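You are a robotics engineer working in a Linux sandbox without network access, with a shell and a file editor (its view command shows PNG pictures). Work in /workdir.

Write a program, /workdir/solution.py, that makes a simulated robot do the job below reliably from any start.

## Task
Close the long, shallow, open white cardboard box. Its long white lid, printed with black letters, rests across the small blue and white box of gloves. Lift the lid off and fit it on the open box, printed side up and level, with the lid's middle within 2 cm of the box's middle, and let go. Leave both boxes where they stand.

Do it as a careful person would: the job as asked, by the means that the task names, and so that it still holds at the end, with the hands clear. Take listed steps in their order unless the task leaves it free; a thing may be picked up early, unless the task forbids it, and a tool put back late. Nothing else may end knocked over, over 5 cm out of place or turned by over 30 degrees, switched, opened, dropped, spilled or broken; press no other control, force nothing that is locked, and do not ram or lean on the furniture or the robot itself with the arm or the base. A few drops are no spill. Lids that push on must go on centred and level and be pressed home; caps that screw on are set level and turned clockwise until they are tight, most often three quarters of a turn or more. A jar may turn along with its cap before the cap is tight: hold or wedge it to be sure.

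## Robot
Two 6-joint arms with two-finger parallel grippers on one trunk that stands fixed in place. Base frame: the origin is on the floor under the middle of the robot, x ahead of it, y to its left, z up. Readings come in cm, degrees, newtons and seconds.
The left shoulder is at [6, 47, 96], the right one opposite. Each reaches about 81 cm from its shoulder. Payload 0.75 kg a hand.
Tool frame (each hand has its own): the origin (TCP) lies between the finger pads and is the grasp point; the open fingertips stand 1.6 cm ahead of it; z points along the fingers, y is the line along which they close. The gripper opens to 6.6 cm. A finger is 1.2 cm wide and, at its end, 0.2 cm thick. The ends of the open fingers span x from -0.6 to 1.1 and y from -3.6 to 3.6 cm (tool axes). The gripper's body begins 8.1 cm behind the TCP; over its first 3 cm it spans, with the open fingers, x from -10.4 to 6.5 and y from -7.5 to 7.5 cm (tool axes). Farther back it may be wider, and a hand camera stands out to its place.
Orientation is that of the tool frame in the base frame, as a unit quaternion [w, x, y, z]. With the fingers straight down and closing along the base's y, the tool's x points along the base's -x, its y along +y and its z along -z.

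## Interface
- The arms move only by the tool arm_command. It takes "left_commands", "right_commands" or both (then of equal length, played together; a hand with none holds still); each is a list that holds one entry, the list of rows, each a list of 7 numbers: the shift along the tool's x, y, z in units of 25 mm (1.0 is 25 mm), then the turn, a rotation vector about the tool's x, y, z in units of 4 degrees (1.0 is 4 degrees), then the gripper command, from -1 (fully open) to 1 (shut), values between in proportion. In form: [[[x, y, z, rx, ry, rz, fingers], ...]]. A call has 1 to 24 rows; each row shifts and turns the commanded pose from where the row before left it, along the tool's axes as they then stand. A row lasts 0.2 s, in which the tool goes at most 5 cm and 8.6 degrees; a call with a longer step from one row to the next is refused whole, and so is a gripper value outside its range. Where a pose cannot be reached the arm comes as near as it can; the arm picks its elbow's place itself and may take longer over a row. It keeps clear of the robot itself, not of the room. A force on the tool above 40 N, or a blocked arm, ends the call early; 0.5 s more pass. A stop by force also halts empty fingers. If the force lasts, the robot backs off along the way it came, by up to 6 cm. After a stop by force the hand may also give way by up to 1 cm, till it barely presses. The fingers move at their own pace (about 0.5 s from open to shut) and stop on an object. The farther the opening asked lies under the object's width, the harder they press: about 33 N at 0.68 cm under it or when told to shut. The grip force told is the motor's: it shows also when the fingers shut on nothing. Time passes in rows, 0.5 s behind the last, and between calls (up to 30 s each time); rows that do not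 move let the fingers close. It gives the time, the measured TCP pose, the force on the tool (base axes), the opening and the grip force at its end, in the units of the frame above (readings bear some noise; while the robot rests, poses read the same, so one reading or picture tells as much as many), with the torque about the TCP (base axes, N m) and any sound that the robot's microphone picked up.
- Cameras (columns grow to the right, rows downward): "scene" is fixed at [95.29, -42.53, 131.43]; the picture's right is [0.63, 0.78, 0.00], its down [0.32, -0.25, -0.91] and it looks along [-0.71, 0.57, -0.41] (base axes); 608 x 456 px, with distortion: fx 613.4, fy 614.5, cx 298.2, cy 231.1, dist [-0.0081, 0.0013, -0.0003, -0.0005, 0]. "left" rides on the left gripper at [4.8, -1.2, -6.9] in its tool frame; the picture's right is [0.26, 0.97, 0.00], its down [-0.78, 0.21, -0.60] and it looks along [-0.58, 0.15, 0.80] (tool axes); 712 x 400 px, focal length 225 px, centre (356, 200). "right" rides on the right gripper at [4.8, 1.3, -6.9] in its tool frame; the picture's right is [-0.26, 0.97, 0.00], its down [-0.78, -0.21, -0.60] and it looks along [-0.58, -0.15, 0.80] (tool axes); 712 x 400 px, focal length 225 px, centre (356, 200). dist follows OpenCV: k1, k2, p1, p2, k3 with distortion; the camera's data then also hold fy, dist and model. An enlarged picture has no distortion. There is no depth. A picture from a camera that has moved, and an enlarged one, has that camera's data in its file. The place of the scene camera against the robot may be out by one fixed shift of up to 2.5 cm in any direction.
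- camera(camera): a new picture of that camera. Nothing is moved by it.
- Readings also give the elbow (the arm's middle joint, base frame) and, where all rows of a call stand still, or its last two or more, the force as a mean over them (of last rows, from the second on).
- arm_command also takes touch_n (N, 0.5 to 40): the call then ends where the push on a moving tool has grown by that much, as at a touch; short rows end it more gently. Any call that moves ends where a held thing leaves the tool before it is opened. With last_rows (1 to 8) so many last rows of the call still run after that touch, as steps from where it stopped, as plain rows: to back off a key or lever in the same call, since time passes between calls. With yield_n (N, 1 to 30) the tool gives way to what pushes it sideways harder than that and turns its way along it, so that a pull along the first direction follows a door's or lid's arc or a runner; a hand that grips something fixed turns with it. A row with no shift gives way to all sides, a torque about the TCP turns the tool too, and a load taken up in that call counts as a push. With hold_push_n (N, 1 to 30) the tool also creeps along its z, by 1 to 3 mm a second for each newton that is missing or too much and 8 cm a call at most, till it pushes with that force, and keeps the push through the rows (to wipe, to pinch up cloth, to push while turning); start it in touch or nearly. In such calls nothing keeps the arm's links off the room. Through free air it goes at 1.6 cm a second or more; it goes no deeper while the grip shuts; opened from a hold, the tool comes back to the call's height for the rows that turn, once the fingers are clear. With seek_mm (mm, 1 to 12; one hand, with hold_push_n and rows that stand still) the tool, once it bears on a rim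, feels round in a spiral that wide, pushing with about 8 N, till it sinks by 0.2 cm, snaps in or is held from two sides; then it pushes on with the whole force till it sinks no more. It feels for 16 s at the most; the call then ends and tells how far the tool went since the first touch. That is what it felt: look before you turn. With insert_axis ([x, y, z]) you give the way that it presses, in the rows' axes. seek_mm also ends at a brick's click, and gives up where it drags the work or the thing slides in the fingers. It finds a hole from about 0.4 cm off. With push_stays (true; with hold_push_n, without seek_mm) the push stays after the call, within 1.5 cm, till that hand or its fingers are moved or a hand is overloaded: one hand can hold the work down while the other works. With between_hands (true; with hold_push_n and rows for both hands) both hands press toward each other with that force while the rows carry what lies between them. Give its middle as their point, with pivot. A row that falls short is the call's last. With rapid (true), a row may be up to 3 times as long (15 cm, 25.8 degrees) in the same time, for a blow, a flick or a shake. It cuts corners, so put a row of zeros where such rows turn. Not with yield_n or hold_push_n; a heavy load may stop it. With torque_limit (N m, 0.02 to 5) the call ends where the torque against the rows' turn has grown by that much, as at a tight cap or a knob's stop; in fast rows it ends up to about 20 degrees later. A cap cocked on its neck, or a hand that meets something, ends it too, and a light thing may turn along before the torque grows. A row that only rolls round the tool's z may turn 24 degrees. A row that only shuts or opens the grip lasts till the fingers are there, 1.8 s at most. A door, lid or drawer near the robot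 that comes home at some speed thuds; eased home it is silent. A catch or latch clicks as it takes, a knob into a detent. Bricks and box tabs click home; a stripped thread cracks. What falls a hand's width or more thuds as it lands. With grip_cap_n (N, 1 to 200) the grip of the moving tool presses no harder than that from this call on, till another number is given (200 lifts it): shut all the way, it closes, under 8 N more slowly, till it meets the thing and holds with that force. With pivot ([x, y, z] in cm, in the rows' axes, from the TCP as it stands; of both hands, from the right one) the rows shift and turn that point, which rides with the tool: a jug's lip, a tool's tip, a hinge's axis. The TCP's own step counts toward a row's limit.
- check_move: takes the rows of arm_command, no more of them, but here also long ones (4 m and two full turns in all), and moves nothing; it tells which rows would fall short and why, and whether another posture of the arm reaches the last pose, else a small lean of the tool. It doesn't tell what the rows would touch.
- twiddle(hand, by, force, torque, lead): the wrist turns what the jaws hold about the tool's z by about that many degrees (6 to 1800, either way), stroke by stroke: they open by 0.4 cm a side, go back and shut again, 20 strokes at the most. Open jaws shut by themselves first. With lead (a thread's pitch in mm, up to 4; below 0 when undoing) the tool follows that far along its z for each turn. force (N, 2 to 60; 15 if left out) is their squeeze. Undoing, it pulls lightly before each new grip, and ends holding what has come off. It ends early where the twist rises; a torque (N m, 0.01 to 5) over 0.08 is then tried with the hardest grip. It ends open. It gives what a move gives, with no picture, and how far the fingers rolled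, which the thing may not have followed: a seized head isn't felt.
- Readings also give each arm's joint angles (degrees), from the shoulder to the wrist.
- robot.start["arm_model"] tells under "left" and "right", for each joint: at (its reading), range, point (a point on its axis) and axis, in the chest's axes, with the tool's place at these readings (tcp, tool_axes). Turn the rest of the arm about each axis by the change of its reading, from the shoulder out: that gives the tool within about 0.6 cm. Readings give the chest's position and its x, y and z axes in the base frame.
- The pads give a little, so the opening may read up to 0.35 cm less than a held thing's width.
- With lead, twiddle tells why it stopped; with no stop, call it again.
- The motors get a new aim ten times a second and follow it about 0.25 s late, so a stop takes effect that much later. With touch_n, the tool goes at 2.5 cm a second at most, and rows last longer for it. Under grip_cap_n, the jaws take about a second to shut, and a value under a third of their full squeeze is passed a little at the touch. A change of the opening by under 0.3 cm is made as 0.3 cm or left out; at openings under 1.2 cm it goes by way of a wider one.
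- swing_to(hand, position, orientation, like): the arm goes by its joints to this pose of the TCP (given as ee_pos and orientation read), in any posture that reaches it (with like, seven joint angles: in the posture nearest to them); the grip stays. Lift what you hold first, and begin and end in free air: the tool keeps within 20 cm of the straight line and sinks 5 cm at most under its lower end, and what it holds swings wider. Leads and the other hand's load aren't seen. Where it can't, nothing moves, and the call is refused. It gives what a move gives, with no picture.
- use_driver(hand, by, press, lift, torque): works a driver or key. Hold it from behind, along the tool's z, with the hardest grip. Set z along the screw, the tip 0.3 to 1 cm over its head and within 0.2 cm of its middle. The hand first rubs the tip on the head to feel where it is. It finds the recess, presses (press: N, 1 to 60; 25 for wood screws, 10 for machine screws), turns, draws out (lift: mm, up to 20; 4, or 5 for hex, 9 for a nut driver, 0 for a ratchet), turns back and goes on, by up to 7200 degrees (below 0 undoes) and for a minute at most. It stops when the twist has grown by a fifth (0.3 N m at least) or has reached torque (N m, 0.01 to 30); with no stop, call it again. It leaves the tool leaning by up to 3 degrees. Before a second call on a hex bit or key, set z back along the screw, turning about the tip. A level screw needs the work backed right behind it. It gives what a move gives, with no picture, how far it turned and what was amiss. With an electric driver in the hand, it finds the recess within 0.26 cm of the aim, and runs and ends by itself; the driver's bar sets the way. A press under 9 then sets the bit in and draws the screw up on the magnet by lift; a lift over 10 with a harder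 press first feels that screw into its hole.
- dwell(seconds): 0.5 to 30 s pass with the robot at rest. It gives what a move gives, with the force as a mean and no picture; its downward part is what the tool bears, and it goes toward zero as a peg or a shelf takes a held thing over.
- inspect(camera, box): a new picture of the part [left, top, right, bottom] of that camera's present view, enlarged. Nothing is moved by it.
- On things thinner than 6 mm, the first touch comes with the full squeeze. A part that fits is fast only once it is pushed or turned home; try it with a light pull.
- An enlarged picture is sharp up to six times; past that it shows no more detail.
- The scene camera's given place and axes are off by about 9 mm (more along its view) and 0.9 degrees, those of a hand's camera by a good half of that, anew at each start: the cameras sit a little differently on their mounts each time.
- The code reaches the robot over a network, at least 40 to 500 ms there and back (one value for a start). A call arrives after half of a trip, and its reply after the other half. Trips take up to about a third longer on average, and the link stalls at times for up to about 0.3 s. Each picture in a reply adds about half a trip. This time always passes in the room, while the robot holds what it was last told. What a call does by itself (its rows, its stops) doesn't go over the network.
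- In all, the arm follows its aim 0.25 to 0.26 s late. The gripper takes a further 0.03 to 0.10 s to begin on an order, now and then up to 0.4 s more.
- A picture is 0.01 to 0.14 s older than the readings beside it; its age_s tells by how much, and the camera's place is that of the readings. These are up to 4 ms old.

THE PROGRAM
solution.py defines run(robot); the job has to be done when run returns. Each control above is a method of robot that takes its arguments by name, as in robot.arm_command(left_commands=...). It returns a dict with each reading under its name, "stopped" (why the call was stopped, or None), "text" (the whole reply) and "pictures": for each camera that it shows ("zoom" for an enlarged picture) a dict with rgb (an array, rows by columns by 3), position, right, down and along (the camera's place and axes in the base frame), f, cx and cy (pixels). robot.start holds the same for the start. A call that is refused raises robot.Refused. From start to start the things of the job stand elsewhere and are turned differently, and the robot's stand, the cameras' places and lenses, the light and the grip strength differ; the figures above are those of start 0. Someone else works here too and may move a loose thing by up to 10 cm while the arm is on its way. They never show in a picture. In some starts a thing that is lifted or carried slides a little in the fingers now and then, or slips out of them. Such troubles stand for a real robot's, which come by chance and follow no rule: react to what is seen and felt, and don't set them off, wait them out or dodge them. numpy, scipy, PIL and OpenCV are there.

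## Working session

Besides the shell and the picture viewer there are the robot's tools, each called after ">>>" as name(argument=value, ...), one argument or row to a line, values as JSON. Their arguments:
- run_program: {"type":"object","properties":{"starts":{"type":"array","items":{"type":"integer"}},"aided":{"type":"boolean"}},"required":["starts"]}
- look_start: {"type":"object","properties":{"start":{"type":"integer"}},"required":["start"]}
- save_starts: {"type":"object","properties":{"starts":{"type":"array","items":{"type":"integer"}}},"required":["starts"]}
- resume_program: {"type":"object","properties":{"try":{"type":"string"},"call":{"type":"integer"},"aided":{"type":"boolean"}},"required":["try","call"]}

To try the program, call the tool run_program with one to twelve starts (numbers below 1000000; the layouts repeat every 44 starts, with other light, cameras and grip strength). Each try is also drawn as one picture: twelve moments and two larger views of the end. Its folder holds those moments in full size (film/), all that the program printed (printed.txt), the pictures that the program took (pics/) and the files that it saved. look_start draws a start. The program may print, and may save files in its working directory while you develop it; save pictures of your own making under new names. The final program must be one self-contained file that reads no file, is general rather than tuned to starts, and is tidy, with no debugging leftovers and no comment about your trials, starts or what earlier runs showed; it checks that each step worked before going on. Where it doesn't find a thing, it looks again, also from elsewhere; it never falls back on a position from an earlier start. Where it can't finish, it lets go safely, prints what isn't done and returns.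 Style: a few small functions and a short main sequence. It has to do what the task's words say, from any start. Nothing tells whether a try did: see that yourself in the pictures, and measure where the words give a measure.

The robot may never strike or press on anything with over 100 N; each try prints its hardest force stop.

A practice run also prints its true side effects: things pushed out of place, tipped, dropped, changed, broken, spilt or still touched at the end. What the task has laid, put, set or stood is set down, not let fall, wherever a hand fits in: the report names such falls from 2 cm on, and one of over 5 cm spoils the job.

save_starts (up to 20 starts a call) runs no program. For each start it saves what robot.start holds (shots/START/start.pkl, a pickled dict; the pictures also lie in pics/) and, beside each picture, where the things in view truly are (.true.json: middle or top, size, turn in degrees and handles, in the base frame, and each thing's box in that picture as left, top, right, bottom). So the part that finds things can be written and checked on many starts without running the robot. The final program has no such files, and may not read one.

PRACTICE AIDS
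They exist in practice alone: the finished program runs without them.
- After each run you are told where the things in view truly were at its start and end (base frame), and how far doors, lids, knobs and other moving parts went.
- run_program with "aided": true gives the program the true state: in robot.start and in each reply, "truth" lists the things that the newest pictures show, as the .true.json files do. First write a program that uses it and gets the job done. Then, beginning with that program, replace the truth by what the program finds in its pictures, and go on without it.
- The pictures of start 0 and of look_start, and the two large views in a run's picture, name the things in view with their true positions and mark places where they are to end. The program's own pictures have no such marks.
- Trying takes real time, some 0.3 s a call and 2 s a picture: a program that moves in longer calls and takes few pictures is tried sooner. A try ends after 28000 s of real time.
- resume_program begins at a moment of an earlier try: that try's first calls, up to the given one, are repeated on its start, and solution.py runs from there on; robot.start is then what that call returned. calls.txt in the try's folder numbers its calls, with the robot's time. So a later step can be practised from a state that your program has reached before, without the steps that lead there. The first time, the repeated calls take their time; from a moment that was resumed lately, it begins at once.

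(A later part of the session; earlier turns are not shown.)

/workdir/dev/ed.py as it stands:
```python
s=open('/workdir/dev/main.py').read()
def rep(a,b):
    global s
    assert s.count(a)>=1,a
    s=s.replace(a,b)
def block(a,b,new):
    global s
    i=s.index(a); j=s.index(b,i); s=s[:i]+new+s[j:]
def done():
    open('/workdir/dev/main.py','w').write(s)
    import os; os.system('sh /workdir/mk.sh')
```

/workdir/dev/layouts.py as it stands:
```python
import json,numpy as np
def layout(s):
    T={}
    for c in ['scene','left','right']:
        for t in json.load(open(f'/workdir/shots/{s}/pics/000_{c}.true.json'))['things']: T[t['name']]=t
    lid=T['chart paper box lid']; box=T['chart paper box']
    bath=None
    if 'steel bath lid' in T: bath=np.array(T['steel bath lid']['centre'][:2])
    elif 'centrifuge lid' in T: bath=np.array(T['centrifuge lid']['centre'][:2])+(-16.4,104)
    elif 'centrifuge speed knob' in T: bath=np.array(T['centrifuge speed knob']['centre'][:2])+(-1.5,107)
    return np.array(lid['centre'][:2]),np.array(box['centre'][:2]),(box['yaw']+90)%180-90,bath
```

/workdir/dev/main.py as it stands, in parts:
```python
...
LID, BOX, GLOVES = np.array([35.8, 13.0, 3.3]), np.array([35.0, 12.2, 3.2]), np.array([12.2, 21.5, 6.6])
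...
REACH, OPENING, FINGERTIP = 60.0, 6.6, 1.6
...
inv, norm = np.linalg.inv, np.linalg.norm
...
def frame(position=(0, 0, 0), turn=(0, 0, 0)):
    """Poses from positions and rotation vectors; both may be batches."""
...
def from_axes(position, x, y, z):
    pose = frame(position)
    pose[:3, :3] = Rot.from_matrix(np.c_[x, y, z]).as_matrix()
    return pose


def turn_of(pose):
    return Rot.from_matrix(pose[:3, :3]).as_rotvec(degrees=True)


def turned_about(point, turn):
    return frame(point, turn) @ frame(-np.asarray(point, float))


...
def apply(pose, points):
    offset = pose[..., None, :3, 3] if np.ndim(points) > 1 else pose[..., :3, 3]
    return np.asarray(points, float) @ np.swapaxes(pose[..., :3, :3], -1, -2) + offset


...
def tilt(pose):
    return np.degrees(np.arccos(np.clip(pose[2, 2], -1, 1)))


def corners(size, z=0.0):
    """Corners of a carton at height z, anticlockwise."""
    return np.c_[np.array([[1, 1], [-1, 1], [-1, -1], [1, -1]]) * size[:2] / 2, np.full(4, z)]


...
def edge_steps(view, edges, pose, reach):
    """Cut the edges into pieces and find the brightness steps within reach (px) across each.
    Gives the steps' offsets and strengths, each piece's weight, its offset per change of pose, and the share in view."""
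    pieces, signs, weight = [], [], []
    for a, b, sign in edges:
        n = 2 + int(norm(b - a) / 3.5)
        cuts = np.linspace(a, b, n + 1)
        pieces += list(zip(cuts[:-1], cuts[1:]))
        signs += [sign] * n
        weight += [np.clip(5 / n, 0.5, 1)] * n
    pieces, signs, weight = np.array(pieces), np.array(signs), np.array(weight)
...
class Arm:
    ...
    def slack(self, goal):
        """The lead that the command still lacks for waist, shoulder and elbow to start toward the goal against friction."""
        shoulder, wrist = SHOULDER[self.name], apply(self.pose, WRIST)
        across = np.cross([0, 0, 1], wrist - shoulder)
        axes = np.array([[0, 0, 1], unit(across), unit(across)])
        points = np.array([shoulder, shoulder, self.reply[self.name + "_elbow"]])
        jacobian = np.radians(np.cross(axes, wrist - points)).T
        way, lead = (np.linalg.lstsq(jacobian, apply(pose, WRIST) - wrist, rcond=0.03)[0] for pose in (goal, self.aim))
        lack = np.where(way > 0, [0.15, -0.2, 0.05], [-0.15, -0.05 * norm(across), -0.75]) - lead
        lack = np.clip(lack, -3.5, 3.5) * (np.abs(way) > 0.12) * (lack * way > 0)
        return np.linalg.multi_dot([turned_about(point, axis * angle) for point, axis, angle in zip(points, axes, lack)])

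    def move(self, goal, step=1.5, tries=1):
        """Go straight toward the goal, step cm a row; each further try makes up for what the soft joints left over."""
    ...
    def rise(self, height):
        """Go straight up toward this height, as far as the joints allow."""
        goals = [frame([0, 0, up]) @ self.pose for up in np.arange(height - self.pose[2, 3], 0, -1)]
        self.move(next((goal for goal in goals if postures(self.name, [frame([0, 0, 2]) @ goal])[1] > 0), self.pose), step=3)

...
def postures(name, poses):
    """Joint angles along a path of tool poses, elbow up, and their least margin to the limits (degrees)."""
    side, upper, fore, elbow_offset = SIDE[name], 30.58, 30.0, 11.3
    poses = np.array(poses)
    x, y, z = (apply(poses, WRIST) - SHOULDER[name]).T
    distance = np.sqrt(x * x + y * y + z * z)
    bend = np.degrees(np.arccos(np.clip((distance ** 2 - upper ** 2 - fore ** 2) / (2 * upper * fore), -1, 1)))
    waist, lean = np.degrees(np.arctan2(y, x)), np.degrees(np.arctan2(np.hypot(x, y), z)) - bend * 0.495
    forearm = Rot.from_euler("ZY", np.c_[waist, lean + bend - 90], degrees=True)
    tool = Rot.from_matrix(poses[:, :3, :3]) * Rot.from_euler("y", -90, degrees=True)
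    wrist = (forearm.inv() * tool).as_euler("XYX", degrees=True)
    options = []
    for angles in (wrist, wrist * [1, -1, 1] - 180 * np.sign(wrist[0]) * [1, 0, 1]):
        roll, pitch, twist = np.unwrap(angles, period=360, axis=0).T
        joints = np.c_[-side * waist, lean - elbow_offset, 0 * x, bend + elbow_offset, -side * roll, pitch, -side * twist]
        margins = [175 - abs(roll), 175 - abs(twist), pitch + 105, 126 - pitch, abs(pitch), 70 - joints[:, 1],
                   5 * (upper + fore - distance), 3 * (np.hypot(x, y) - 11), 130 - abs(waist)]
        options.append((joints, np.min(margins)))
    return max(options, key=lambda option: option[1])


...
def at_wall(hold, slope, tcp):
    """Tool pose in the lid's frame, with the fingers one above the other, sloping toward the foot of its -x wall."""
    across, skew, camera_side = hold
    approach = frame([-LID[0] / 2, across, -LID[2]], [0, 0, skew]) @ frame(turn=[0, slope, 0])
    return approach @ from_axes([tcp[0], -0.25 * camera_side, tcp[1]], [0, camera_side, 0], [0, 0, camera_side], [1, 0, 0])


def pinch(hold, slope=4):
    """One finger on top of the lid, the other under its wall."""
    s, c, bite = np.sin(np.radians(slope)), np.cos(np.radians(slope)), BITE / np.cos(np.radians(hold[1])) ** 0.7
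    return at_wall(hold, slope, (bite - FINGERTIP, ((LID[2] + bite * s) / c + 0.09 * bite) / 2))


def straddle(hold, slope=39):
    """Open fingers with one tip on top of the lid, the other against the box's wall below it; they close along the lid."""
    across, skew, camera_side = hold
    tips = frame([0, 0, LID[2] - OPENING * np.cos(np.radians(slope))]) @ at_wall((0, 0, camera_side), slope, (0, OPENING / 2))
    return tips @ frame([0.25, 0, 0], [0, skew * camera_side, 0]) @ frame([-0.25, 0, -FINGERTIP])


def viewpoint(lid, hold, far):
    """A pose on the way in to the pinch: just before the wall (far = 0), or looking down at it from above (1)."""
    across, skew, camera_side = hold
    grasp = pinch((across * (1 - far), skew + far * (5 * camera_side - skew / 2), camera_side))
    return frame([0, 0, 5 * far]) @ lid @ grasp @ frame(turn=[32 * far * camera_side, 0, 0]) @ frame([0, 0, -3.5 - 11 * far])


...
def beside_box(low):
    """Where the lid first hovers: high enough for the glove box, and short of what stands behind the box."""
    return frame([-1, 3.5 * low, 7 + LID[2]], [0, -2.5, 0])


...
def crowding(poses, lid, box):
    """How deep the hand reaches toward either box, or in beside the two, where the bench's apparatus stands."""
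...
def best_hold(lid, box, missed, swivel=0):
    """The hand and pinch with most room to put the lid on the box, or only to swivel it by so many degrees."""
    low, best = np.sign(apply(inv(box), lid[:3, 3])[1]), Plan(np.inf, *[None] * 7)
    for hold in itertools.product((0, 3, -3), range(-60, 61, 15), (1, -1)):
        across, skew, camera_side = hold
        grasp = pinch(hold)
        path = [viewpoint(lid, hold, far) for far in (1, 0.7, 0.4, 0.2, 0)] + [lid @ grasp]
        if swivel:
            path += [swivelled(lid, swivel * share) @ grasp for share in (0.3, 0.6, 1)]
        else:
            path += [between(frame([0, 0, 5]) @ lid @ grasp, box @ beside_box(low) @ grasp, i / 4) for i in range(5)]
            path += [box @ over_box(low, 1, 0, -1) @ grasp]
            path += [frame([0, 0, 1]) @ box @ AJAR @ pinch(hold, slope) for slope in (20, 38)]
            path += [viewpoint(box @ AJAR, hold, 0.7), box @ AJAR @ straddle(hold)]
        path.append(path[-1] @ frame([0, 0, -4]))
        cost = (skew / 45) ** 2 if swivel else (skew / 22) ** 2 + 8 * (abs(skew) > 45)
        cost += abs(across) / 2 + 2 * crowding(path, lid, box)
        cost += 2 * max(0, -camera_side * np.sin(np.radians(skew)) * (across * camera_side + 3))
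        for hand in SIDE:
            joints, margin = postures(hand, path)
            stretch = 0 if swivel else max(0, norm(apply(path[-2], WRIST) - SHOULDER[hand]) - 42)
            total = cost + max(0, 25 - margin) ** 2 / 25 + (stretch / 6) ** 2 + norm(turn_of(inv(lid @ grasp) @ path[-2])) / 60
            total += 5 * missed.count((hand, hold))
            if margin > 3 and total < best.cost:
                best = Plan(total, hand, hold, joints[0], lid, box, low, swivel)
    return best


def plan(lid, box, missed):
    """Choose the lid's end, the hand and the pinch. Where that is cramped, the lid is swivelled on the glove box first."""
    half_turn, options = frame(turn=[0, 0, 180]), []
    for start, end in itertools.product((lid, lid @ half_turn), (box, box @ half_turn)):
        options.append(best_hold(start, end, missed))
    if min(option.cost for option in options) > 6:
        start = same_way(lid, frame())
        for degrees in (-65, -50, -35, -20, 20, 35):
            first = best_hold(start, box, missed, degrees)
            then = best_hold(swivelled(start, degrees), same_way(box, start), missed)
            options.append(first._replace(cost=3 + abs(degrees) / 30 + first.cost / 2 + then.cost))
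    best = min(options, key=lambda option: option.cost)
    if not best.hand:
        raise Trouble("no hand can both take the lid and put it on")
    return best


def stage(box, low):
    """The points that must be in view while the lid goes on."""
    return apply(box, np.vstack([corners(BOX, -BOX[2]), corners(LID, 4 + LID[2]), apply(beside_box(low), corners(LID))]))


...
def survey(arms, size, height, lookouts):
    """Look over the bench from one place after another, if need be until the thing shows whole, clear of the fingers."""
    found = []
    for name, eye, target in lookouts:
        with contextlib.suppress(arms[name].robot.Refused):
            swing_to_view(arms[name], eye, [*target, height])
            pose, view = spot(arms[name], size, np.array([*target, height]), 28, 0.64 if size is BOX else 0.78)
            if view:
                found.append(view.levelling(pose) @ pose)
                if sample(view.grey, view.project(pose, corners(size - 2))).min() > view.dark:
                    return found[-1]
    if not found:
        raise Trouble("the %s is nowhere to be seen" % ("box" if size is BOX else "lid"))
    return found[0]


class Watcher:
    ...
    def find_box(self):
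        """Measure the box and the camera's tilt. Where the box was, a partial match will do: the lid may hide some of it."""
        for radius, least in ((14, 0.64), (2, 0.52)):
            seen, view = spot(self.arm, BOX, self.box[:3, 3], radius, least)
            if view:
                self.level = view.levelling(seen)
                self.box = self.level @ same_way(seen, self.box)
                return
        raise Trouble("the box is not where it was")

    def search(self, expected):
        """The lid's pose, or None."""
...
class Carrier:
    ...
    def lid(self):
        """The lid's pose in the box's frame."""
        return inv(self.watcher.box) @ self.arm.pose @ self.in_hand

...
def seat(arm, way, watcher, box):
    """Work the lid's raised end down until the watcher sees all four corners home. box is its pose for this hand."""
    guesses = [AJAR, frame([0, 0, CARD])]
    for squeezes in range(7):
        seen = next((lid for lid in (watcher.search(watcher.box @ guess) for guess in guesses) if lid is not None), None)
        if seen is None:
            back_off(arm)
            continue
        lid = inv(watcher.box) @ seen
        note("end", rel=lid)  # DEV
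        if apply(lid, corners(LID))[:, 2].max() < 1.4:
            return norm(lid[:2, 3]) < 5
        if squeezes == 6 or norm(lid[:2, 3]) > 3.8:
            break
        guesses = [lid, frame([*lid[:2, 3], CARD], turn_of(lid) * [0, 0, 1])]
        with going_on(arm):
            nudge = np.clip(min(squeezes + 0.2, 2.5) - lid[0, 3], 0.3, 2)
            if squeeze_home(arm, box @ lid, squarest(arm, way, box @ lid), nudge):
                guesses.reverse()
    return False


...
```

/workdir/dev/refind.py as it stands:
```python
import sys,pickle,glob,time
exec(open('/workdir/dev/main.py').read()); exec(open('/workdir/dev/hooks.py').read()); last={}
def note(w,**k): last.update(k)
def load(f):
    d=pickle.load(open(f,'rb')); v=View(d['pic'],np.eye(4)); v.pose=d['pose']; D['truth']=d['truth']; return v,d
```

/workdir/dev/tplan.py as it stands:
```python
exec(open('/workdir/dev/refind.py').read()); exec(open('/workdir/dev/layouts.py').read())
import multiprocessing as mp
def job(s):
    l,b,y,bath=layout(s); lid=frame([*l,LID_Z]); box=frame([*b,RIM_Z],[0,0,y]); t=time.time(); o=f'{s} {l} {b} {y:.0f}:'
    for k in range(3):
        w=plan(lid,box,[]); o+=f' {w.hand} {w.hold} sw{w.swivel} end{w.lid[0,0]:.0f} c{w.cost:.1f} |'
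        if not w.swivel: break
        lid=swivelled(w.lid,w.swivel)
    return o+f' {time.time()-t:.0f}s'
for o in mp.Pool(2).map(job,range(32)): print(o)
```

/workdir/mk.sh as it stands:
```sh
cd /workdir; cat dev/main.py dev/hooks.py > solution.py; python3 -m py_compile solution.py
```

```bash
cd /workdir; cp dev/main.py dev/main_pre_tidy.py; python3 - <<'E'
exec(open('/workdir/dev/ed.py').read())
rep("Gives the steps' offsets and strengths, each piece's weight, its offset per change of pose, and the share in view.","Gives the steps' offsets and strengths, the pieces' weights and shifts per change of pose, and the share in view.")
rep("The lead that the command still lacks for waist, shoulder and elbow to start toward the goal against friction.","The lead that waist, shoulder and elbow still lack to start toward the goal against their friction.")
rep('''        return np.linalg.multi_dot([turned_about(point, axis * angle) for point, axis, angle in zip(points, axes, lack)])''',
'''        return np.linalg.multi_dot([turned_about(point, turn) for point, turn in zip(points, axes * lack[:, None])])''')
rep('''        self.move(next((goal for goal in goals if postures(self.name, [frame([0, 0, 2]) @ goal])[1] > 0), self.pose), step=3)''',
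'''        reachable = (goal for goal in goals if postures(self.name, [frame([0, 0, 2]) @ goal])[1] > 0)
        self.move(next(reachable, self.pose), step=3)''')
rep('''        joints = np.c_[-side * waist, lean - elbow_offset, 0 * x, bend + elbow_offset, -side * roll, pitch, -side * twist]''',
'''        joints = np.c_[-side * waist, lean - offset, 0 * x, bend + offset, -side * roll, pitch, -side * twist]''')
rep("side, upper, fore, elbow_offset =","side, upper, fore, offset =")
rep('''    """Tool pose in the lid's frame, with the fingers one above the other, sloping toward the foot of its -x wall."""
    across, skew, camera_side = hold
''','''    """Tool pose in the lid's frame, with the fingers one above the other, sloping toward the foot of its -x wall.
    A hold is (place along that wall, skew from straight on, side that the hand's camera is on)."""
    across, skew, side = hold
''')
rep("from_axes([tcp[0], -0.25 * camera_side, tcp[1]], [0, camera_side, 0], [0, 0, camera_side], [1, 0, 0])","from_axes([tcp[0], -0.25 * side, tcp[1]], [0, side, 0], [0, 0, side], [1, 0, 0])")
rep('''"""Open fingers with one tip on top of the lid, the other against the box's wall below it; they close along the lid."""
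    across, skew, camera_side = hold
    tips = frame([0, 0, LID[2] - OPENING * np.cos(np.radians(slope))]) @ at_wall((0, 0, camera_side), slope, (0, OPENING / 2))
''','''"""Open fingers, one tip on top of the lid, the other on the box's wall below it; they close along the lid."""
    _, skew, camera_side = hold
    drop = frame([0, 0, LID[2] - OPENING * np.cos(np.radians(slope))])
    tips = drop @ at_wall((0, 0, camera_side), slope, (0, OPENING / 2))
''')
rep('''    return frame([0, 0, 5 * far]) @ lid @ grasp @ frame(turn=[32 * far * camera_side, 0, 0]) @ frame([0, 0, -3.5 - 11 * far])''',
'''    retreat = frame(turn=[32 * far * camera_side, 0, 0]) @ frame([0, 0, -3.5 - 11 * far])
    return frame([0, 0, 5 * far]) @ lid @ grasp @ retreat''')
rep('''            total = cost + max(0, 25 - margin) ** 2 / 25 + (stretch / 6) ** 2 + norm(turn_of(inv(lid @ grasp) @ path[-2])) / 60
            total += 5 * missed.count((hand, hold))
''','''            total = cost + max(0, 25 - margin) ** 2 / 25 + (stretch / 6) ** 2 + 5 * missed.count((hand, hold))
''')
rep('''        cost += abs(across) / 2 + 2 * crowding(path, lid, box)
''','''        cost += abs(across) / 2 + 2 * crowding(path, lid, box) + norm(turn_of(inv(lid @ grasp) @ path[-2])) / 60
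''')
rep("Choose the lid's end, the hand and the pinch. Where that is cramped, the lid is swivelled on the glove box first.","Choose the lid's end, the hand and the pinch; if that is cramped, swivel the lid on the glove box first.")
rep('''    return apply(box, np.vstack([corners(BOX, -BOX[2]), corners(LID, 4 + LID[2]), apply(beside_box(low), corners(LID))]))''',
'''    hovering = apply(beside_box(low), corners(LID))
    return apply(box, np.vstack([corners(BOX, -BOX[2]), corners(LID, 4 + LID[2]), hovering]))''')
rep("Look over the bench from one place after another, if need be until the thing shows whole, clear of the fingers.","Look over the bench from one place after another, until the thing shows whole, clear of the fingers.")
rep("Measure the box and the camera's tilt. Where the box was, a partial match will do: the lid may hide some of it.","Measure the box and the camera's tilt. In its old place a partial match will do: the lid may hide some.")
rep('''        seen = next((lid for lid in (watcher.search(watcher.box @ guess) for guess in guesses) if lid is not None), None)
''','''        sightings = (watcher.search(watcher.box @ guess) for guess in guesses)
        seen = next((lid for lid in sightings if lid is not None), None)
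''')
done()
E
awk 'length>120 && !/# DEV/ {print FNR": "$0}' dev/main.py; python3 dev/tplan.py | sed 's/ [0-9]*s$//' | diff - /tmp/plan_after.txt; cat > mkfinal.sh <<'E'
cd /workdir; python3 - <<'P'
import re
s=''.join(l for l in open('dev/main.py') if not l.rstrip().endswith('# DEV'))
s=re.sub(r'\n{4,}','\n\n\n',s)
open('final.py','w').write(s)
P
python3 -m py_compile final.py; python3 -m pyflakes final.py 2>/dev/null; wc -l final.py
E
sh mkfinal.sh; sed -n '/^def survey/,$p' final.py
```

```text
960 final.py
def survey(arms, size, height, lookouts):
    """Look over the bench from one place after another, until the thing shows whole, clear of the fingers."""
    found = []
    for name, eye, target in lookouts:
        with contextlib.suppress(arms[name].robot.Refused):
            swing_to_view(arms[name], eye, [*target, height])
            pose, view = spot(arms[name], size, np.array([*target, height]), 28, 0.64 if size is BOX else 0.78)
            if view:
                found.append(view.levelling(pose) @ pose)
                if sample(view.grey, view.project(pose, corners(size - 2))).min() > view.dark:
                    return found[-1]
    if not found:
        raise Trouble("the %s is nowhere to be seen" % ("box" if size is BOX else "lid"))
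    return found[0]


class Watcher:
    """The free hand, held still, whose camera measures the lid against the box."""

    def __init__(self, arm, box, low):
        self.arm, self.box = arm, box
        arm.swing(*vantage(arm, box, low))
        self.find_box()
        camera = arm.pose @ arm.mount
        arm.move(arm.aimed(camera[:3, 3], stage(inv(self.level) @ self.box, low), camera[:3, 0]), tries=2)
        self.find_box()

    def find_box(self):
        """Measure the box and the camera's tilt. In its old place a partial match will do: the lid may hide some."""
        for radius, least in ((14, 0.64), (2, 0.52)):
            seen, view = spot(self.arm, BOX, self.box[:3, 3], radius, least)
            if view:
                self.level = view.levelling(seen)
                self.box = self.level @ same_way(seen, self.box)
                return
        raise Trouble("the box is not where it was")

    def search(self, expected):
        """The lid's pose, or None."""
        for cm, least in ((1, 0.85), (1.5, 0.82), (2.5, 0.8), (3.5, 0.8), (1, 0.75), (2, 0.7)):
            self.view = self.arm.look(np.vstack([around(self.box, BOX, 0), around(expected, LID, cm)]))
            self.view.pose = self.level @ self.view.pose
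            lid = find_lid(self.view, expected, cm, least)
            if lid is not None:
                return same_way(lid, expected)
        return None

    def box_stands(self, lid):
        """Whether what the lid left visible of the box, in the last picture, is where it was."""
        cv2.fillConvexPoly(self.view.grey, cv2.convexHull(np.int32(self.view.project(frame(), around(lid, LID, 0)))), 0)
        _, match, in_view = fit(self.view, lambda eye: carton_edges(BOX, eye), self.box, 3, [0.1] * 6)
        return in_view < 0.25 or match > 0.33


def calibrate(arm, view):
    """Find where the camera really sits from the outline of the open fingers; the clearest outline so far counts."""
    view.grey, view.dark = cv2.GaussianBlur(np.float32(view.grey > 1.25 * view.dark), (0, 0), 1) * 50, -1
    seen, match, _ = fit(view, lambda eye: finger_edges(arm.width), arm.pose, 30, (0.5, 0.5, 0.5, 0.3, 0.3, 0.3))
    if match > arm.mount_match:
        arm.mount_error, arm.mount_match = arm.mount_error @ inv(view.pose) @ arm.pose @ inv(seen) @ view.pose, match


def sight(arm, lid, spreads):
    """The lid as this hand's own camera sees it."""
    for cm in spreads:
        view = arm.look(around(lid, LID, 2 * cm))
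        seen = find_lid(view, lid, cm, 0.75)
        if seen is not None:
            return seen
    raise Trouble("the lid is not where it was")


def closer_look(arm, lid):
    """The lid from nearby, where it may be cut off so that only its end wall tells."""
    view = arm.look(around(lid, LID, 2))
    seen = find_lid(view, lid, 0.7, 0.75)
    seen = find_wall(view, lid) if seen is None else seen
    return sight(arm, lid, (1.5,)) if seen is None else seen


def take(arm, lid, hold, joints):
    """Steer the open fingers round the lid's end by sight, and pinch it. Gives the lid's pose."""
    first = viewpoint(lid, hold, 1)
    arm.swing(frame([0, 0, 2]) @ first, joints)
    arm.open_to(OPENING)
    calibrate(arm, arm.look())
    lid = sight(arm, lid, (2, 3.5))
    arm.move(viewpoint(lid, hold, 0.4), step=2, tries=2)
    lid = closer_look(arm, lid)
    arm.move(viewpoint(lid, hold, 0), tries=3)
    if arm.mount_match < 0.85:
        calibrate(arm, arm.look())
    for _ in range(4):
        seen = find_wall(arm.look(), lid)
        lid = lid if seen is None else seen
        if norm((lid @ pinch(hold) - arm.pose)[:3, 3]) < 0.3:
            break
        arm.move(lid @ pinch(hold), step=1, tries=3)
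    arm.open_to(0)
    if not arm.holding:
        raise Trouble("the fingers missed the lid")
    return lid


def back_off(arm):
    """Open the fingers, draw them out and raise the hand."""
    with contextlib.suppress(Trouble, arm.robot.Refused):
        arm.open_to(OPENING)
        if arm.pose[2, 3] < 107:
            arm.move(arm.pose @ frame([0, 0, -5]))
    with contextlib.suppress(Trouble, arm.robot.Refused):
        arm.rise(116)


@contextlib.contextmanager
def going_on(*arms):
    """If a step fails, say so, let go, get these hands clear and go on."""
    try:
        yield
    except (Trouble, arms[0].robot.Refused) as trouble:
        print("Trouble:", trouble)
        for arm in arms:
            back_off(arm)


def park(arm):
    """Bring the hand home; where the joints find no way, it first goes part of the way in a straight line."""
    home = frame([20, 28 * SIDE[arm.name], 120], [0, 170, 0])
    for _ in range(3):
        with contextlib.suppress(arm.robot.Refused):
            arm.swing(home, postures(arm.name, [home])[0][0])
            return arm.open_to(0)
        arm.move(frame(8 * unit((home - arm.pose)[:3, 3])) @ arm.pose, step=3)


def raised(lid):
    return frame([0, 0, 4]) @ lid @ frame(turn=[0, -3, 0])


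def set_back(arm, lid, hold):
    """Set the held lid down on the glove box."""
    arm.move(raised(lid) @ pinch(hold), step=2)
    arm.move(lid @ pinch(hold), step=0.7, tries=2)


def pick(arms, lid, box, missed):
    """Pinch the lid in a way that suits putting it on. Gives the plan and the lid's pose as the holding hand saw it."""
    for _ in range(3):
        way = plan(lid, box, missed)
        holder = arms[way.hand]
        if abs(arms[OTHER[way.hand]].pose[1, 3]) < 22 or arms[OTHER[way.hand]].pose[2, 3] < 118:
            park(arms[OTHER[way.hand]])
        missed.append((way.hand, way.hold))
        seen = take(holder, way.lid, way.hold, way.joints)
        if not way.swivel:
            return way, seen
        for share in (0, 0.3, 0.6):
            holder.move(raised(swivelled(seen, way.swivel * share)) @ pinch(way.hold))
        set_back(holder, swivelled(seen, way.swivel), way.hold)
        back_off(holder)
        lid = swivelled(way.lid, way.swivel)
        missed.pop()
    raise Trouble("there is no room to put the lid on")


class Carrier:
    """The hand that holds the lid, steered by what the watcher sees."""

    def __init__(self, arm, hold, watcher):
        self.arm, self.hold, self.watcher = arm, hold, watcher
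        self.in_hand = inv(pinch(hold))

    @property
    def lid(self):
        """The lid's pose in the box's frame."""
        return inv(self.watcher.box) @ self.arm.pose @ self.in_hand

    def steer(self, goal, within=0.5, tries=1, step=1.0):
        """Bring the lid to a pose in the box's frame."""
        arm, grasp = self.arm, pinch(self.hold)
        for _ in range(tries):
            arm.move(arm.displaced(self.watcher.box @ self.lid @ grasp, self.watcher.box @ goal @ grasp), step)
            seen = self.watcher.search(arm.pose @ self.in_hand)
            if seen is None or not arm.holding:
                raise Trouble("the lid is not where the hand should have it")
            self.in_hand = inv(arm.pose) @ seen
            if gap(self.lid, goal) < within:
                break


def hook(carrier, low):
    """Dip one far corner of the lid beside the box's, then sweep it down against that corner, so that the other one
    clears the rim too. The lid keeps its slant and direction all the way, as the joints lag when they turn back."""
    carrier.steer(beside_box(low), 2.0, 3, step=2)
    carrier.steer(over_box(low, 1.0, 1.2, 4.0, pitch=2), 1.0, 3)
    if not carrier.watcher.box_stands(carrier.arm.pose @ carrier.in_hand):
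        return False
    carrier.steer(over_box(low, 1.2, 1.2, 2.0), 0.7, 3)
    carrier.steer(over_box(low, 0.9, 0.9, 0.5), 0.5, 3)
    carrier.steer(over_box(low, 0.6, 0.4, -0.4), 0.6, 2)
    carrier.steer(over_box(low, -0.1, -0.9, -2.0), step=0.6)
    carrier.steer(over_box(low, -0.3, -0.9, -2.2, 7.5, 0))
    return apply(carrier.lid, corners(LID, -LID[2]))[[0, 3], 2].max() < -0.9


def let_down(carrier):
    """Rest the lid's near end on the lower finger, then draw that out, ever steeper, until the wall slides off it."""
    arm, watcher, foot = carrier.arm, carrier.watcher, [-LID[0] / 2, carrier.hold[0], -LID[2]]
    back, axis = -watcher.box[:3, 0], unit(np.cross([0, 0, 1], arm.pose[:3, 2]))
    rise = 2.3 - apply(carrier.lid, foot)[2] + (OPENING - arm.width) / 2
    arm.open_to(4.5)
    arm.move(frame([0, 0, rise]) @ arm.pose, tries=3)
    arm.open_to(OPENING)
    lid = watcher.search(watcher.box @ over_box(0, -0.3, 0, -3, 8.5, 0))
    rise = 0 if lid is None else 2.3 - apply(inv(watcher.box) @ lid, foot)[2]
    start = frame([0, 0, rise]) @ arm.pose
    tip = apply(start, [0, -carrier.hold[2] * OPENING / 2, 0])
    slope = -np.degrees(np.arcsin(start[2, 2]))
    for degrees, cm in ((slope, 0), (22, 0.6), (32, 1.5), (45, 2.6), (45, 4.5)):
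        arm.move(frame(cm * back) @ turned_about(tip, (degrees - slope) * axis) @ start, tries=2)


def squarest(arm, way, lid):
    """The hold for the squeeze: as nearly along the lid as the arm has room for."""
    _, skew, camera_side = way.hold
    for share in (0, 0.25, 0.5, 0.75, 1):
        hold = (0, share * skew, camera_side)
        path = [viewpoint(lid, hold, 0.7), lid @ straddle(hold), lid @ straddle(hold) @ frame([0, 0, -4])]
        joints, margin = postures(arm.name, [arm.pose] + path)
        if margin > 8 and np.abs(joints[0] - arm.joints).max() < 45 and not crowding(path, way.lid, way.box):
            break
    return hold


def squeeze_home(arm, lid, hold, nudge):
    """Back the box's wall with one finger while the other draws the lid against it, so that its raised end drops.
    The lower finger first pushes the box by nudge cm, away from the bench's edge. Tells whether the lid gave."""
    pose = straddle(hold)
    arm.move(viewpoint(lid, hold, 0.7), step=2)
    arm.swing(frame([0, 0, 1]) @ viewpoint(lid, hold, 0.7), arm.joints)
    lid = sight(arm, lid, (1.2, 2, 3))
    arm.move(lid @ frame([-2, 0, 1.2]) @ pose, tries=2)
    view = arm.look()
    closer = [seen for seen in (find_lid(view, lid, 0.8, 0.7), find_wall(view, lid)) if seen is not None] or [lid]
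    lid = frame(apply(np.array(closer), NEAR_END).mean(0) - apply(lid, NEAR_END)) @ lid
    arm.move(lid @ frame([-0.3, 0, 0.6]) @ pose, step=0.7, tries=2)
    lid = frame(nudge * lid[:3, 0] * [1, 1, 0]) @ lid
    arm.move(lid @ frame([-0.3, 0, 0.6]) @ pose, step=0.3, tries=2)
    arm.move(lid @ frame([-0.3, 0, -0.25]) @ pose, step=0.5)
    arm.open_to(4.3, force=8)
    tips = apply(arm.pose, [0, 0, FINGERTIP])
    arm.play([frame(-share * lid[:3, 0]) @ turned_about(tips, -share * (12 - abs(hold[1]) / 15) * lid[:3, 1]) @ arm.aim
              for share in np.linspace(0, 1, 36)])
    gave = arm.width < 4.5
    arm.open_to(OPENING)
    for lift, back in ((0.4, 1), (0.3, 3)):
        arm.move(frame([0, 0, lift]) @ arm.pose @ frame([0, 0, -back]), step=1, tries=2)
    return gave


def carry_over(carrier, way, lid):
    """Lift the pinched lid and hook its far end over the box; where that fails, measure the box anew."""
    holder, watcher = carrier.arm, carrier.watcher
    if norm((watcher.box - way.box)[:2, 3]) > 5:
        raise Trouble("the box has been moved")
    holder.move(raised(lid) @ pinch(way.hold), tries=2)
    if holder.width < LID[2] - 0.4:
        raise Trouble("the lid has slid in the fingers")
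    for _ in range(3):
        if hook(carrier, way.low):
            return
        carrier.steer(over_box(way.low, 0.5, 0.5, 4.0, pitch=2))
        carrier.steer(beside_box(way.low))
        holder.move(raised(lid) @ pinch(way.hold), step=2)
        watcher.find_box()
    raise Trouble("the lid's far end would not go over the box")


def lay_on(arms, way, lid):
    """Lay the pinched lid on the box, far end hooked; if that fails, it goes back on the glove box.
    Gives the watcher, and the box's pose as the holding hand reckons it."""
    holder, free = arms[way.hand], arms[OTHER[way.hand]]
    try:
        watcher = Watcher(free, way.box, way.low)
        carrier = Carrier(holder, way.hold, watcher)
        carry_over(carrier, way, lid)
    except (Trouble, holder.robot.Refused):
        if holder.holding and norm((holder.pose - lid @ pinch(way.hold))[:3, 3]) > 1.5:
            holder.rise(104)
            set_back(holder, lid, way.hold)
        park(free)
        raise
    box = frame((holder.pose - watcher.box @ carrier.lid @ pinch(way.hold))[:3, 3]) @ watcher.box
    with going_on(holder):
        let_down(carrier)
    return watcher, box


def seat(arm, way, watcher, box):
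    """Work the lid's raised end down until the watcher sees all four corners home. box is its pose for this hand."""
    guesses = [AJAR, frame([0, 0, CARD])]
    for squeezes in range(7):
        sightings = (watcher.search(watcher.box @ guess) for guess in guesses)
        seen = next((lid for lid in sightings if lid is not None), None)
        if seen is None:
            back_off(arm)
            continue
        lid = inv(watcher.box) @ seen
        if apply(lid, corners(LID))[:, 2].max() < 1.4:
            return norm(lid[:2, 3]) < 5
        if squeezes == 6 or norm(lid[:2, 3]) > 3.8:
            break
        guesses = [lid, frame([*lid[:2, 3], CARD], turn_of(lid) * [0, 0, 1])]
        with going_on(arm):
            nudge = np.clip(min(squeezes + 0.2, 2.5) - lid[0, 3], 0.3, 2)
            if squeeze_home(arm, box @ lid, squarest(arm, way, box @ lid), nudge):
                guesses.reverse()
    return False


def get_ready(arm):
    """Raise the hand clear of the bench, toward its own side."""
    calibrate(arm, View(arm.robot.start["pictures"][arm.name], arm.mount_error))
    (x, y, _), side = arm.pose[:3, 3], SIDE[arm.name]
    with going_on(arm):
        arm.move(frame([min(0, 27 - x), side * max(0, 22 - side * y), 10]) @ arm.pose, step=4)


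def run(robot):
    arms, missed, closed = {name: Arm(robot, name) for name in SIDE}, [], False
    for arm in arms.values():
        get_ready(arm)
    for _ in range(6):
        with going_on(*arms.values()):
            for arm in sorted(arms.values(), key=lambda arm: -arm.pose[2, 3]):
                park(arm)
            box = survey(arms, BOX, RIM_Z, BOX_LOOKOUTS)
            lid = survey(arms, LID, LID_Z, LID_LOOKOUTS)
            way, lid = pick(arms, lid, box, missed)
            watcher, box = lay_on(arms, way, lid)
            closed = seat(arms[way.hand], way, watcher, box)
            back_off(arms[way.hand])
            break
    if not closed:
        print("Not done: the lid is not seated on the box.")
```

>>> run_program(
  starts=[238,221,222,225,226,227,228,230,231,233,235,239],
  aided=true,
)

```text
start 238: the program ran to its end; ended at 200 s after 108 calls; force stops 0; side effects: none; picture: runs/054_start238/film.png
truly, at the start (base frame, cm): chart paper box lid middle [49.0, -20.8, 98.2], turned 0.0 degrees; chart paper box middle [46.0, 15.5, 91.6], turned 80.0 degrees; centrifuge power button middle [53.7, -56.4, 92.6], slid to -0.0 (shut 0.0, open 0.2); centrifuge speed knob middle [53.1, -51.0, 93.2], turned to 0.0 degrees (shut 0.0, open 270.0); box of nitrile gloves middle [49.0, -20.8, 93.3], turned -90.0 degrees; centrifuge lid middle [67.9, -48.0, 107.6], turned to -0.0 degrees (shut 0.0, open 100.0)
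truly, at the end (base frame, cm): chart paper box lid middle [45.9, 15.9, 91.9], turned 81.0 degrees; chart paper box middle [45.8, 15.8, 91.6], turned 81.0 degrees; box of nitrile gloves middle [49.0, -20.8, 93.3], turned -90.0 degrees; warming bath return hose middle [62.3, 43.0, 128.3]
truly, parts that move: centrifuge power button slides from 0 (shut) to 2 (open) mm: -0 at the start, -0 to -0 on the way, -0 at the end; centrifuge speed knob turns from 0 (shut) to 270 (open) degrees: 0 at the start, 0 to 0 on the way, 0 at the end; centrifuge lid turns from 0 (shut) to 100 (open) degrees: -0 at the start, -0 to -0 on the way, -0 at the end

start 221: the program ran to its end; ended at 171 s after 103 calls; force stops 0; side effects: none; picture: runs/054_start221/film.png
truly, at the start (base frame, cm): chart paper box lid middle [49.0, -12.0, 98.2], turned 0.0 degrees; chart paper box middle [45.3, 19.5, 91.6], turned 13.0 degrees; centrifuge power button middle [53.7, -61.4, 92.6], slid to -0.0 (shut 0.0, open 0.2); centrifuge lid middle [67.9, -53.0, 107.6], turned to -0.0 degrees (shut 0.0, open 100.0); box of nitrile gloves middle [49.0, -12.0, 93.3], turned -90.0 degrees; centrifuge middle [68.2, -53.0, 98.0], turned -90.0 degrees; steel bath lid middle [51.5, 51.0, 120.7], turned -90.0 degrees; warming bath return hose middle [62.3, 38.0, 128.3]
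truly, at the end (base frame, cm): chart paper box lid middle [45.5, 19.4, 91.9], turned 13.0 degrees; chart paper box middle [45.4, 19.4, 91.6], turned 13.0 degrees; box of nitrile gloves middle [49.0, -12.0, 93.3], turned -90.0 degrees; warming bath return hose middle [62.3, 38.0, 128.3]
truly, parts that move: centrifuge power button slides from 0 (shut) to 2 (open) mm: -0 at the start, -0 to -0 on the way, -0 at the end; centrifuge lid turns from 0 (shut) to 100 (open) degrees: -0 at the start, -0 to -0 on the way, -0 at the end

start 222: the program ran to its end; ended at 188 s after 121 calls; force stops 0; side effects: none; picture: runs/054_start222/film.png
truly, at the start (base frame, cm): chart paper box lid middle [54.0, -9.0, 98.2], turned 0.0 degrees; chart paper box middle [65.2, 16.2, 91.6], turned -5.0 degrees; box of nitrile gloves middle [54.0, -9.0, 93.3], turned -90.0 degrees; centrifuge power button middle [58.7, -41.4, 92.6], slid to -0.0 (shut 0.0, open 0.2); centrifuge speed knob middle [58.1, -36.0, 93.2], turned to 0.0 degrees (shut 0.0, open 270.0)
truly, at the end (base frame, cm): chart paper box lid middle [65.4, 16.9, 91.9], turned -3.0 degrees; chart paper box middle [65.4, 16.8, 91.6], turned -3.0 degrees; box of nitrile gloves middle [54.0, -9.0, 93.3], turned -90.0 degrees; centrifuge lid middle [72.9, -33.0, 107.6], turned to -0.0 degrees (shut 0.0, open 100.0); centrifuge speed knob middle [58.1, -36.0, 93.2], turned to 0.0 degrees (shut 0.0, open 270.0); centrifuge middle [73.2, -33.0, 98.0], turned -90.0 degrees
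truly, parts that move: centrifuge power button slides from 0 (shut) to 2 (open) mm: -0 at the start, -0 to -0 on the way, -0 at the end; centrifuge speed knob turns from 0 (shut) to 270 (open) degrees: 0 at the start, 0 to 0 on the way, 0 at the end; centrifuge lid turns from 0 (shut) to 100 (open) degrees: -0 at the start, -0 to -0 on the way, -0 at the end

start 225: the program ran to its end; ended at 193 s after 125 calls; force stops 0; side effects: none; picture: runs/054_start225/film.png
truly, at the start (base frame, cm): chart paper box lid middle [41.0, -18.0, 98.2], turned 0.0 degrees; chart paper box middle [40.1, 21.8, 91.6], turned 179.0 degrees; centrifuge power button middle [48.7, -61.4, 92.6], slid to -0.0 (shut 0.0, open 0.2); centrifuge speed knob middle [48.1, -56.0, 93.2], turned to 0.0 degrees (shut 0.0, open 270.0); warming bath return hose middle [57.3, 38.0, 128.3]; centrifuge lid middle [62.9, -53.0, 107.6], turned to -0.0 degrees (shut 0.0, open 100.0); steel bath lid middle [46.5, 51.0, 120.7], turned -90.0 degrees; box of nitrile gloves middle [41.0, -18.0, 93.3], turned -90.0 degrees; centrifuge middle [63.2, -53.0, 98.0], turned -90.0 degrees
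truly, at the end (base frame, cm): chart paper box lid middle [40.3, 22.0, 91.9], turned 1.0 degrees; chart paper box middle [40.2, 22.0, 91.6], turned -179.0 degrees; box of nitrile gloves middle [41.0, -18.0, 93.3], turned -90.0 degrees; warming bath return hose middle [57.3, 38.0, 128.3]; steel bath lid middle [46.5, 51.0, 120.7], turned -90.0 degrees
truly, parts that move: centrifuge power button slides from 0 (shut) to 2 (open) mm: -0 at the start, -0 to -0 on the way, -0 at the end; centrifuge speed knob turns from 0 (shut) to 270 (open) degrees: 0 at the start, 0 to 0 on the way, 0 at the end; centrifuge lid turns from 0 (shut) to 100 (open) degrees: -0 at the start, -0 to -0 on the way, -0 at the end

start 226: the program ran to its end; ended at 130 s after 88 calls; force stops 0; side effects: none; picture: runs/054_start226/film.png
truly, at the start (base frame, cm): chart paper box lid middle [49.0, -13.7, 98.2], turned 0.0 degrees; chart paper box middle [44.0, 12.2, 91.6], turned -159.0 degrees; centrifuge power button middle [53.7, -66.4, 92.6], slid to -0.0 (shut 0.0, open 0.2); centrifuge speed knob middle [53.0, -61.0, 93.2], turned to 0.0 degrees (shut 0.0, open 270.0); box of nitrile gloves middle [49.0, -13.7, 93.3], turned -90.0 degrees; centrifuge lid middle [67.9, -58.0, 107.6], turned to -0.0 degrees (shut 0.0, open 100.0); centrifuge middle [68.2, -58.0, 98.0], turned -90.0 degrees; steel bath lid middle [51.5, 46.0, 120.7], turned -90.0 degrees
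truly, at the end (base frame, cm): chart paper box lid middle [44.1, 12.3, 91.9], turned 22.0 degrees; chart paper box middle [44.0, 12.4, 91.6], turned -158.0 degrees; steel bath lid middle [51.5, 46.0, 120.7], turned -90.0 degrees; warming bath return hose middle [62.3, 33.0, 128.3]; box of nitrile gloves middle [49.0, -13.7, 93.3], turned -90.0 degrees
truly, parts that move: centrifuge power button slides from 0 (shut) to 2 (open) mm: -0 at the start, -0 to -0 on the way, -0 at the end; centrifuge speed knob turns from 0 (shut) to 270 (open) degrees: 0 at the start, 0 to 0 on the way, 0 at the end; centrifuge lid turns from 0 (shut) to 100 (open) degrees: -0 at the start, -0 to -0 on the way, -0 at the end

start 227: the program ran to its end; ended at 154 s after 95 calls; force stops 0; side effects: none; picture: runs/054_start227/film.png
truly, at the start (base frame, cm): chart paper box lid middle [59.2, -3.0, 98.2], turned 0.0 degrees; chart paper box middle [51.9, 26.8, 91.6], turned 6.0 degrees; centrifuge power button middle [53.7, -46.4, 92.6], slid to -0.0 (shut 0.0, open 0.2); centrifuge speed knob middle [53.1, -41.0, 93.2], turned to 0.0 degrees (shut 0.0, open 270.0); box of nitrile gloves middle [59.2, -3.0, 93.3], turned -90.0 degrees; centrifuge lid middle [67.9, -38.0, 107.6], turned to -0.0 degrees (shut 0.0, open 100.0); centrifuge middle [68.2, -38.0, 98.0], turned -90.0 degrees
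truly, at the end (base frame, cm): chart paper box lid middle [52.1, 27.0, 91.9], turned 10.0 degrees; chart paper box middle [52.0, 27.0, 91.6], turned 10.0 degrees; box of nitrile gloves middle [59.2, -3.0, 93.3], turned -90.0 degrees
truly, parts that move: centrifuge power button slides from 0 (shut) to 2 (open) mm: -0 at the start, -0 to -0 on the way, -0 at the end; centrifuge speed knob turns from 0 (shut) to 270 (open) degrees: 0 at the start, 0 to 0 on the way, 0 at the end; centrifuge lid turns from 0 (shut) to 100 (open) degrees: -0 at the start, -0 to -0 on the way, -0 at the end

start 228: the program ran to its end; ended at 148 s after 86 calls; force stops 0; side effects: none; picture: runs/054_start228/film.png
truly, at the start (base frame, cm): chart paper box lid middle [49.0, -9.8, 98.2], turned 0.0 degrees; chart paper box middle [44.2, 17.5, 91.6], turned 8.0 degrees; box of nitrile gloves middle [49.0, -9.8, 93.3], turned -90.0 degrees; warming bath return hose middle [62.3, 43.0, 128.3]; steel bath lid middle [51.5, 56.0, 120.7], turned -90.0 degrees
truly, at the end (base frame, cm): chart paper box lid middle [44.0, 17.6, 91.9], turned 10.0 degrees; chart paper box middle [44.0, 17.6, 91.6], turned 10.0 degrees; box of nitrile gloves middle [49.0, -9.8, 93.3], turned -90.0 degrees
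truly, parts that move: centrifuge lid turns from 0 (shut) to 100 (open) degrees: -0 at the start, -0 to -0 on the way, -0 at the end

start 230: the program ran to its end; ended at 191 s after 128 calls; force stops 0; side effects: none; picture: runs/054_start230/film.png
truly, at the start (base frame, cm): chart paper box lid middle [49.0, -16.3, 98.2], turned 0.0 degrees; chart paper box middle [50.3, 14.6, 91.6], turned -26.0 degrees; box of nitrile gloves middle [49.0, -16.3, 93.3], turned -90.0 degrees; centrifuge speed knob middle [53.1, -51.0, 93.2], turned to 0.0 degrees (shut 0.0, open 270.0)
truly, at the end (base frame, cm): chart paper box lid middle [51.0, 15.0, 91.9], turned -24.0 degrees; chart paper box middle [50.9, 15.0, 91.6], turned -24.0 degrees; box of nitrile gloves middle [49.0, -16.3, 93.3], turned -90.0 degrees; steel bath lid middle [51.5, 56.0, 120.7], turned -90.0 degrees; warming bath return hose middle [62.3, 43.0, 128.3]
truly, parts that move: centrifuge speed knob turns from 0 (shut) to 270 (open) degrees: 0 at the start, 0 to 0 on the way, 0 at the end; centrifuge lid turns from 0 (shut) to 100 (open) degrees: -0 at the start, -0 to -0 on the way, -0 at the end; centrifuge power button slides from 0 (shut) to 2 (open) mm: -0 at the start, -0 to -0 on the way, -0 at the end

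start 231: the program ran to its end; ended at 204 s after 120 calls; force stops 0; side effects: none; picture: runs/054_start231/film.png
truly, at the start (base frame, cm): chart paper box lid middle [62.3, -13.0, 98.2], turned 0.0 degrees; chart paper box middle [49.6, 11.2, 91.6], turned 1.0 degrees; box of nitrile gloves middle [62.3, -13.0, 93.3], turned -90.0 degrees
truly, at the end (base frame, cm): chart paper box lid middle [50.9, 11.4, 91.9], turned 4.0 degrees; chart paper box middle [50.9, 11.4, 91.6], turned 4.0 degrees; warming bath return hose middle [62.3, 43.0, 128.3]; box of nitrile gloves middle [62.3, -13.0, 93.3], turned -90.0 degrees
truly, parts that move: centrifuge lid turns from 0 (shut) to 100 (open) degrees: -0 at the start, -0 to -0 on the way, -0 at the end; centrifuge speed knob turns from 0 (shut) to 270 (open) degrees: 0 at the start, 0 to 0 on the way, 0 at the end
Trouble: stopped in row 20 (right hand): the held thing left the tool; the commanded pose is now the measured one

start 233: the program ran to its end; ended at 202 s after 122 calls; force stops 0; side effects: none; picture: runs/054_start233/film.png
truly, at the start (base frame, cm): chart paper box lid middle [49.0, -7.2, 98.2], turned 0.0 degrees; chart paper box middle [50.0, 17.5, 91.6], turned -21.0 degrees; centrifuge power button middle [53.7, -56.4, 92.6], slid to -0.0 (shut 0.0, open 0.2); centrifuge speed knob middle [53.0, -51.0, 93.2], turned to 0.0 degrees (shut 0.0, open 270.0); box of nitrile gloves middle [49.0, -7.2, 93.3], turned -90.0 degrees; centrifuge lid middle [67.9, -48.0, 107.6], turned to -0.0 degrees (shut 0.0, open 100.0); centrifuge middle [68.2, -48.0, 98.0], turned -90.0 degrees
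truly, at the end (base frame, cm): chart paper box lid middle [50.2, 17.9, 91.9], turned -19.0 degrees; chart paper box middle [50.1, 18.0, 91.6], turned -19.0 degrees; box of nitrile gloves middle [49.0, -7.2, 93.3], turned -90.0 degrees
truly, parts that move: centrifuge power button slides from 0 (shut) to 2 (open) mm: -0 at the start, -0 to -0 on the way, -0 at the end; centrifuge speed knob turns from 0 (shut) to 270 (open) degrees: 0 at the start, 0 to 0 on the way, 0 at the end; centrifuge lid turns from 0 (shut) to 100 (open) degrees: -0 at the start, -0 to -0 on the way, -0 at the end

start 235: the program ran to its end; ended at 192 s after 129 calls; force stops 0; side effects: none; picture: runs/054_start235/film.png
truly, at the start (base frame, cm): chart paper box lid middle [42.1, -18.0, 98.2], turned 0.0 degrees; chart paper box middle [53.6, 6.0, 91.6], turned -18.0 degrees; box of nitrile gloves middle [42.1, -18.0, 93.3], turned -90.0 degrees
truly, at the end (base frame, cm): chart paper box lid middle [54.2, 6.3, 91.9], turned -16.0 degrees; chart paper box middle [54.1, 6.2, 91.6], turned -16.0 degrees; box of nitrile gloves middle [42.1, -18.0, 93.3], turned -90.0 degrees; warming bath return hose middle [62.3, 38.0, 128.3]; steel bath lid middle [51.5, 51.0, 120.7], turned -90.0 degrees
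truly, parts that move: centrifuge lid turns from 0 (shut) to 100 (open) degrees: -0 at the start, -0 to -0 on the way, -0 at the end
Trouble: stopped in row 18 (left hand): the held thing left the tool; the commanded pose is now the measured one

start 239: the program ran to its end; ended at 256 s after 171 calls; force stops 0; side effects: none; picture: runs/054_start239/film.png
truly, at the start (base frame, cm): chart paper box lid middle [63.2, -18.0, 98.2], turned 0.0 degrees; chart paper box middle [57.3, 10.2, 91.6], turned 157.0 degrees; centrifuge power button middle [53.7, -61.4, 92.6], slid to -0.0 (shut 0.0, open 0.2); centrifuge lid middle [67.9, -53.0, 107.6], turned to -0.0 degrees (shut 0.0, open 100.0); centrifuge middle [68.2, -53.0, 98.0], turned -90.0 degrees
truly, at the end (base frame, cm): chart paper box lid middle [57.4, 10.5, 91.9], turned -21.0 degrees; chart paper box middle [57.4, 10.6, 91.6], turned 159.0 degrees; box of nitrile gloves middle [63.2, -18.0, 93.3], turned -90.0 degrees; steel bath lid middle [51.5, 51.0, 120.7], turned -90.0 degrees
truly, parts that move: centrifuge power button slides from 0 (shut) to 2 (open) mm: -0 at the start, -0 to -0 on the way, -0 at the end; centrifuge lid turns from 0 (shut) to 100 (open) degrees: -0 at the start, -0 to -0 on the way, -0 at the end; centrifuge speed knob turns from 0 (shut) to 270 (open) degrees: 0 at the start, 0 to 0 on the way, 0 at the end
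Trouble: the box has been moved
```

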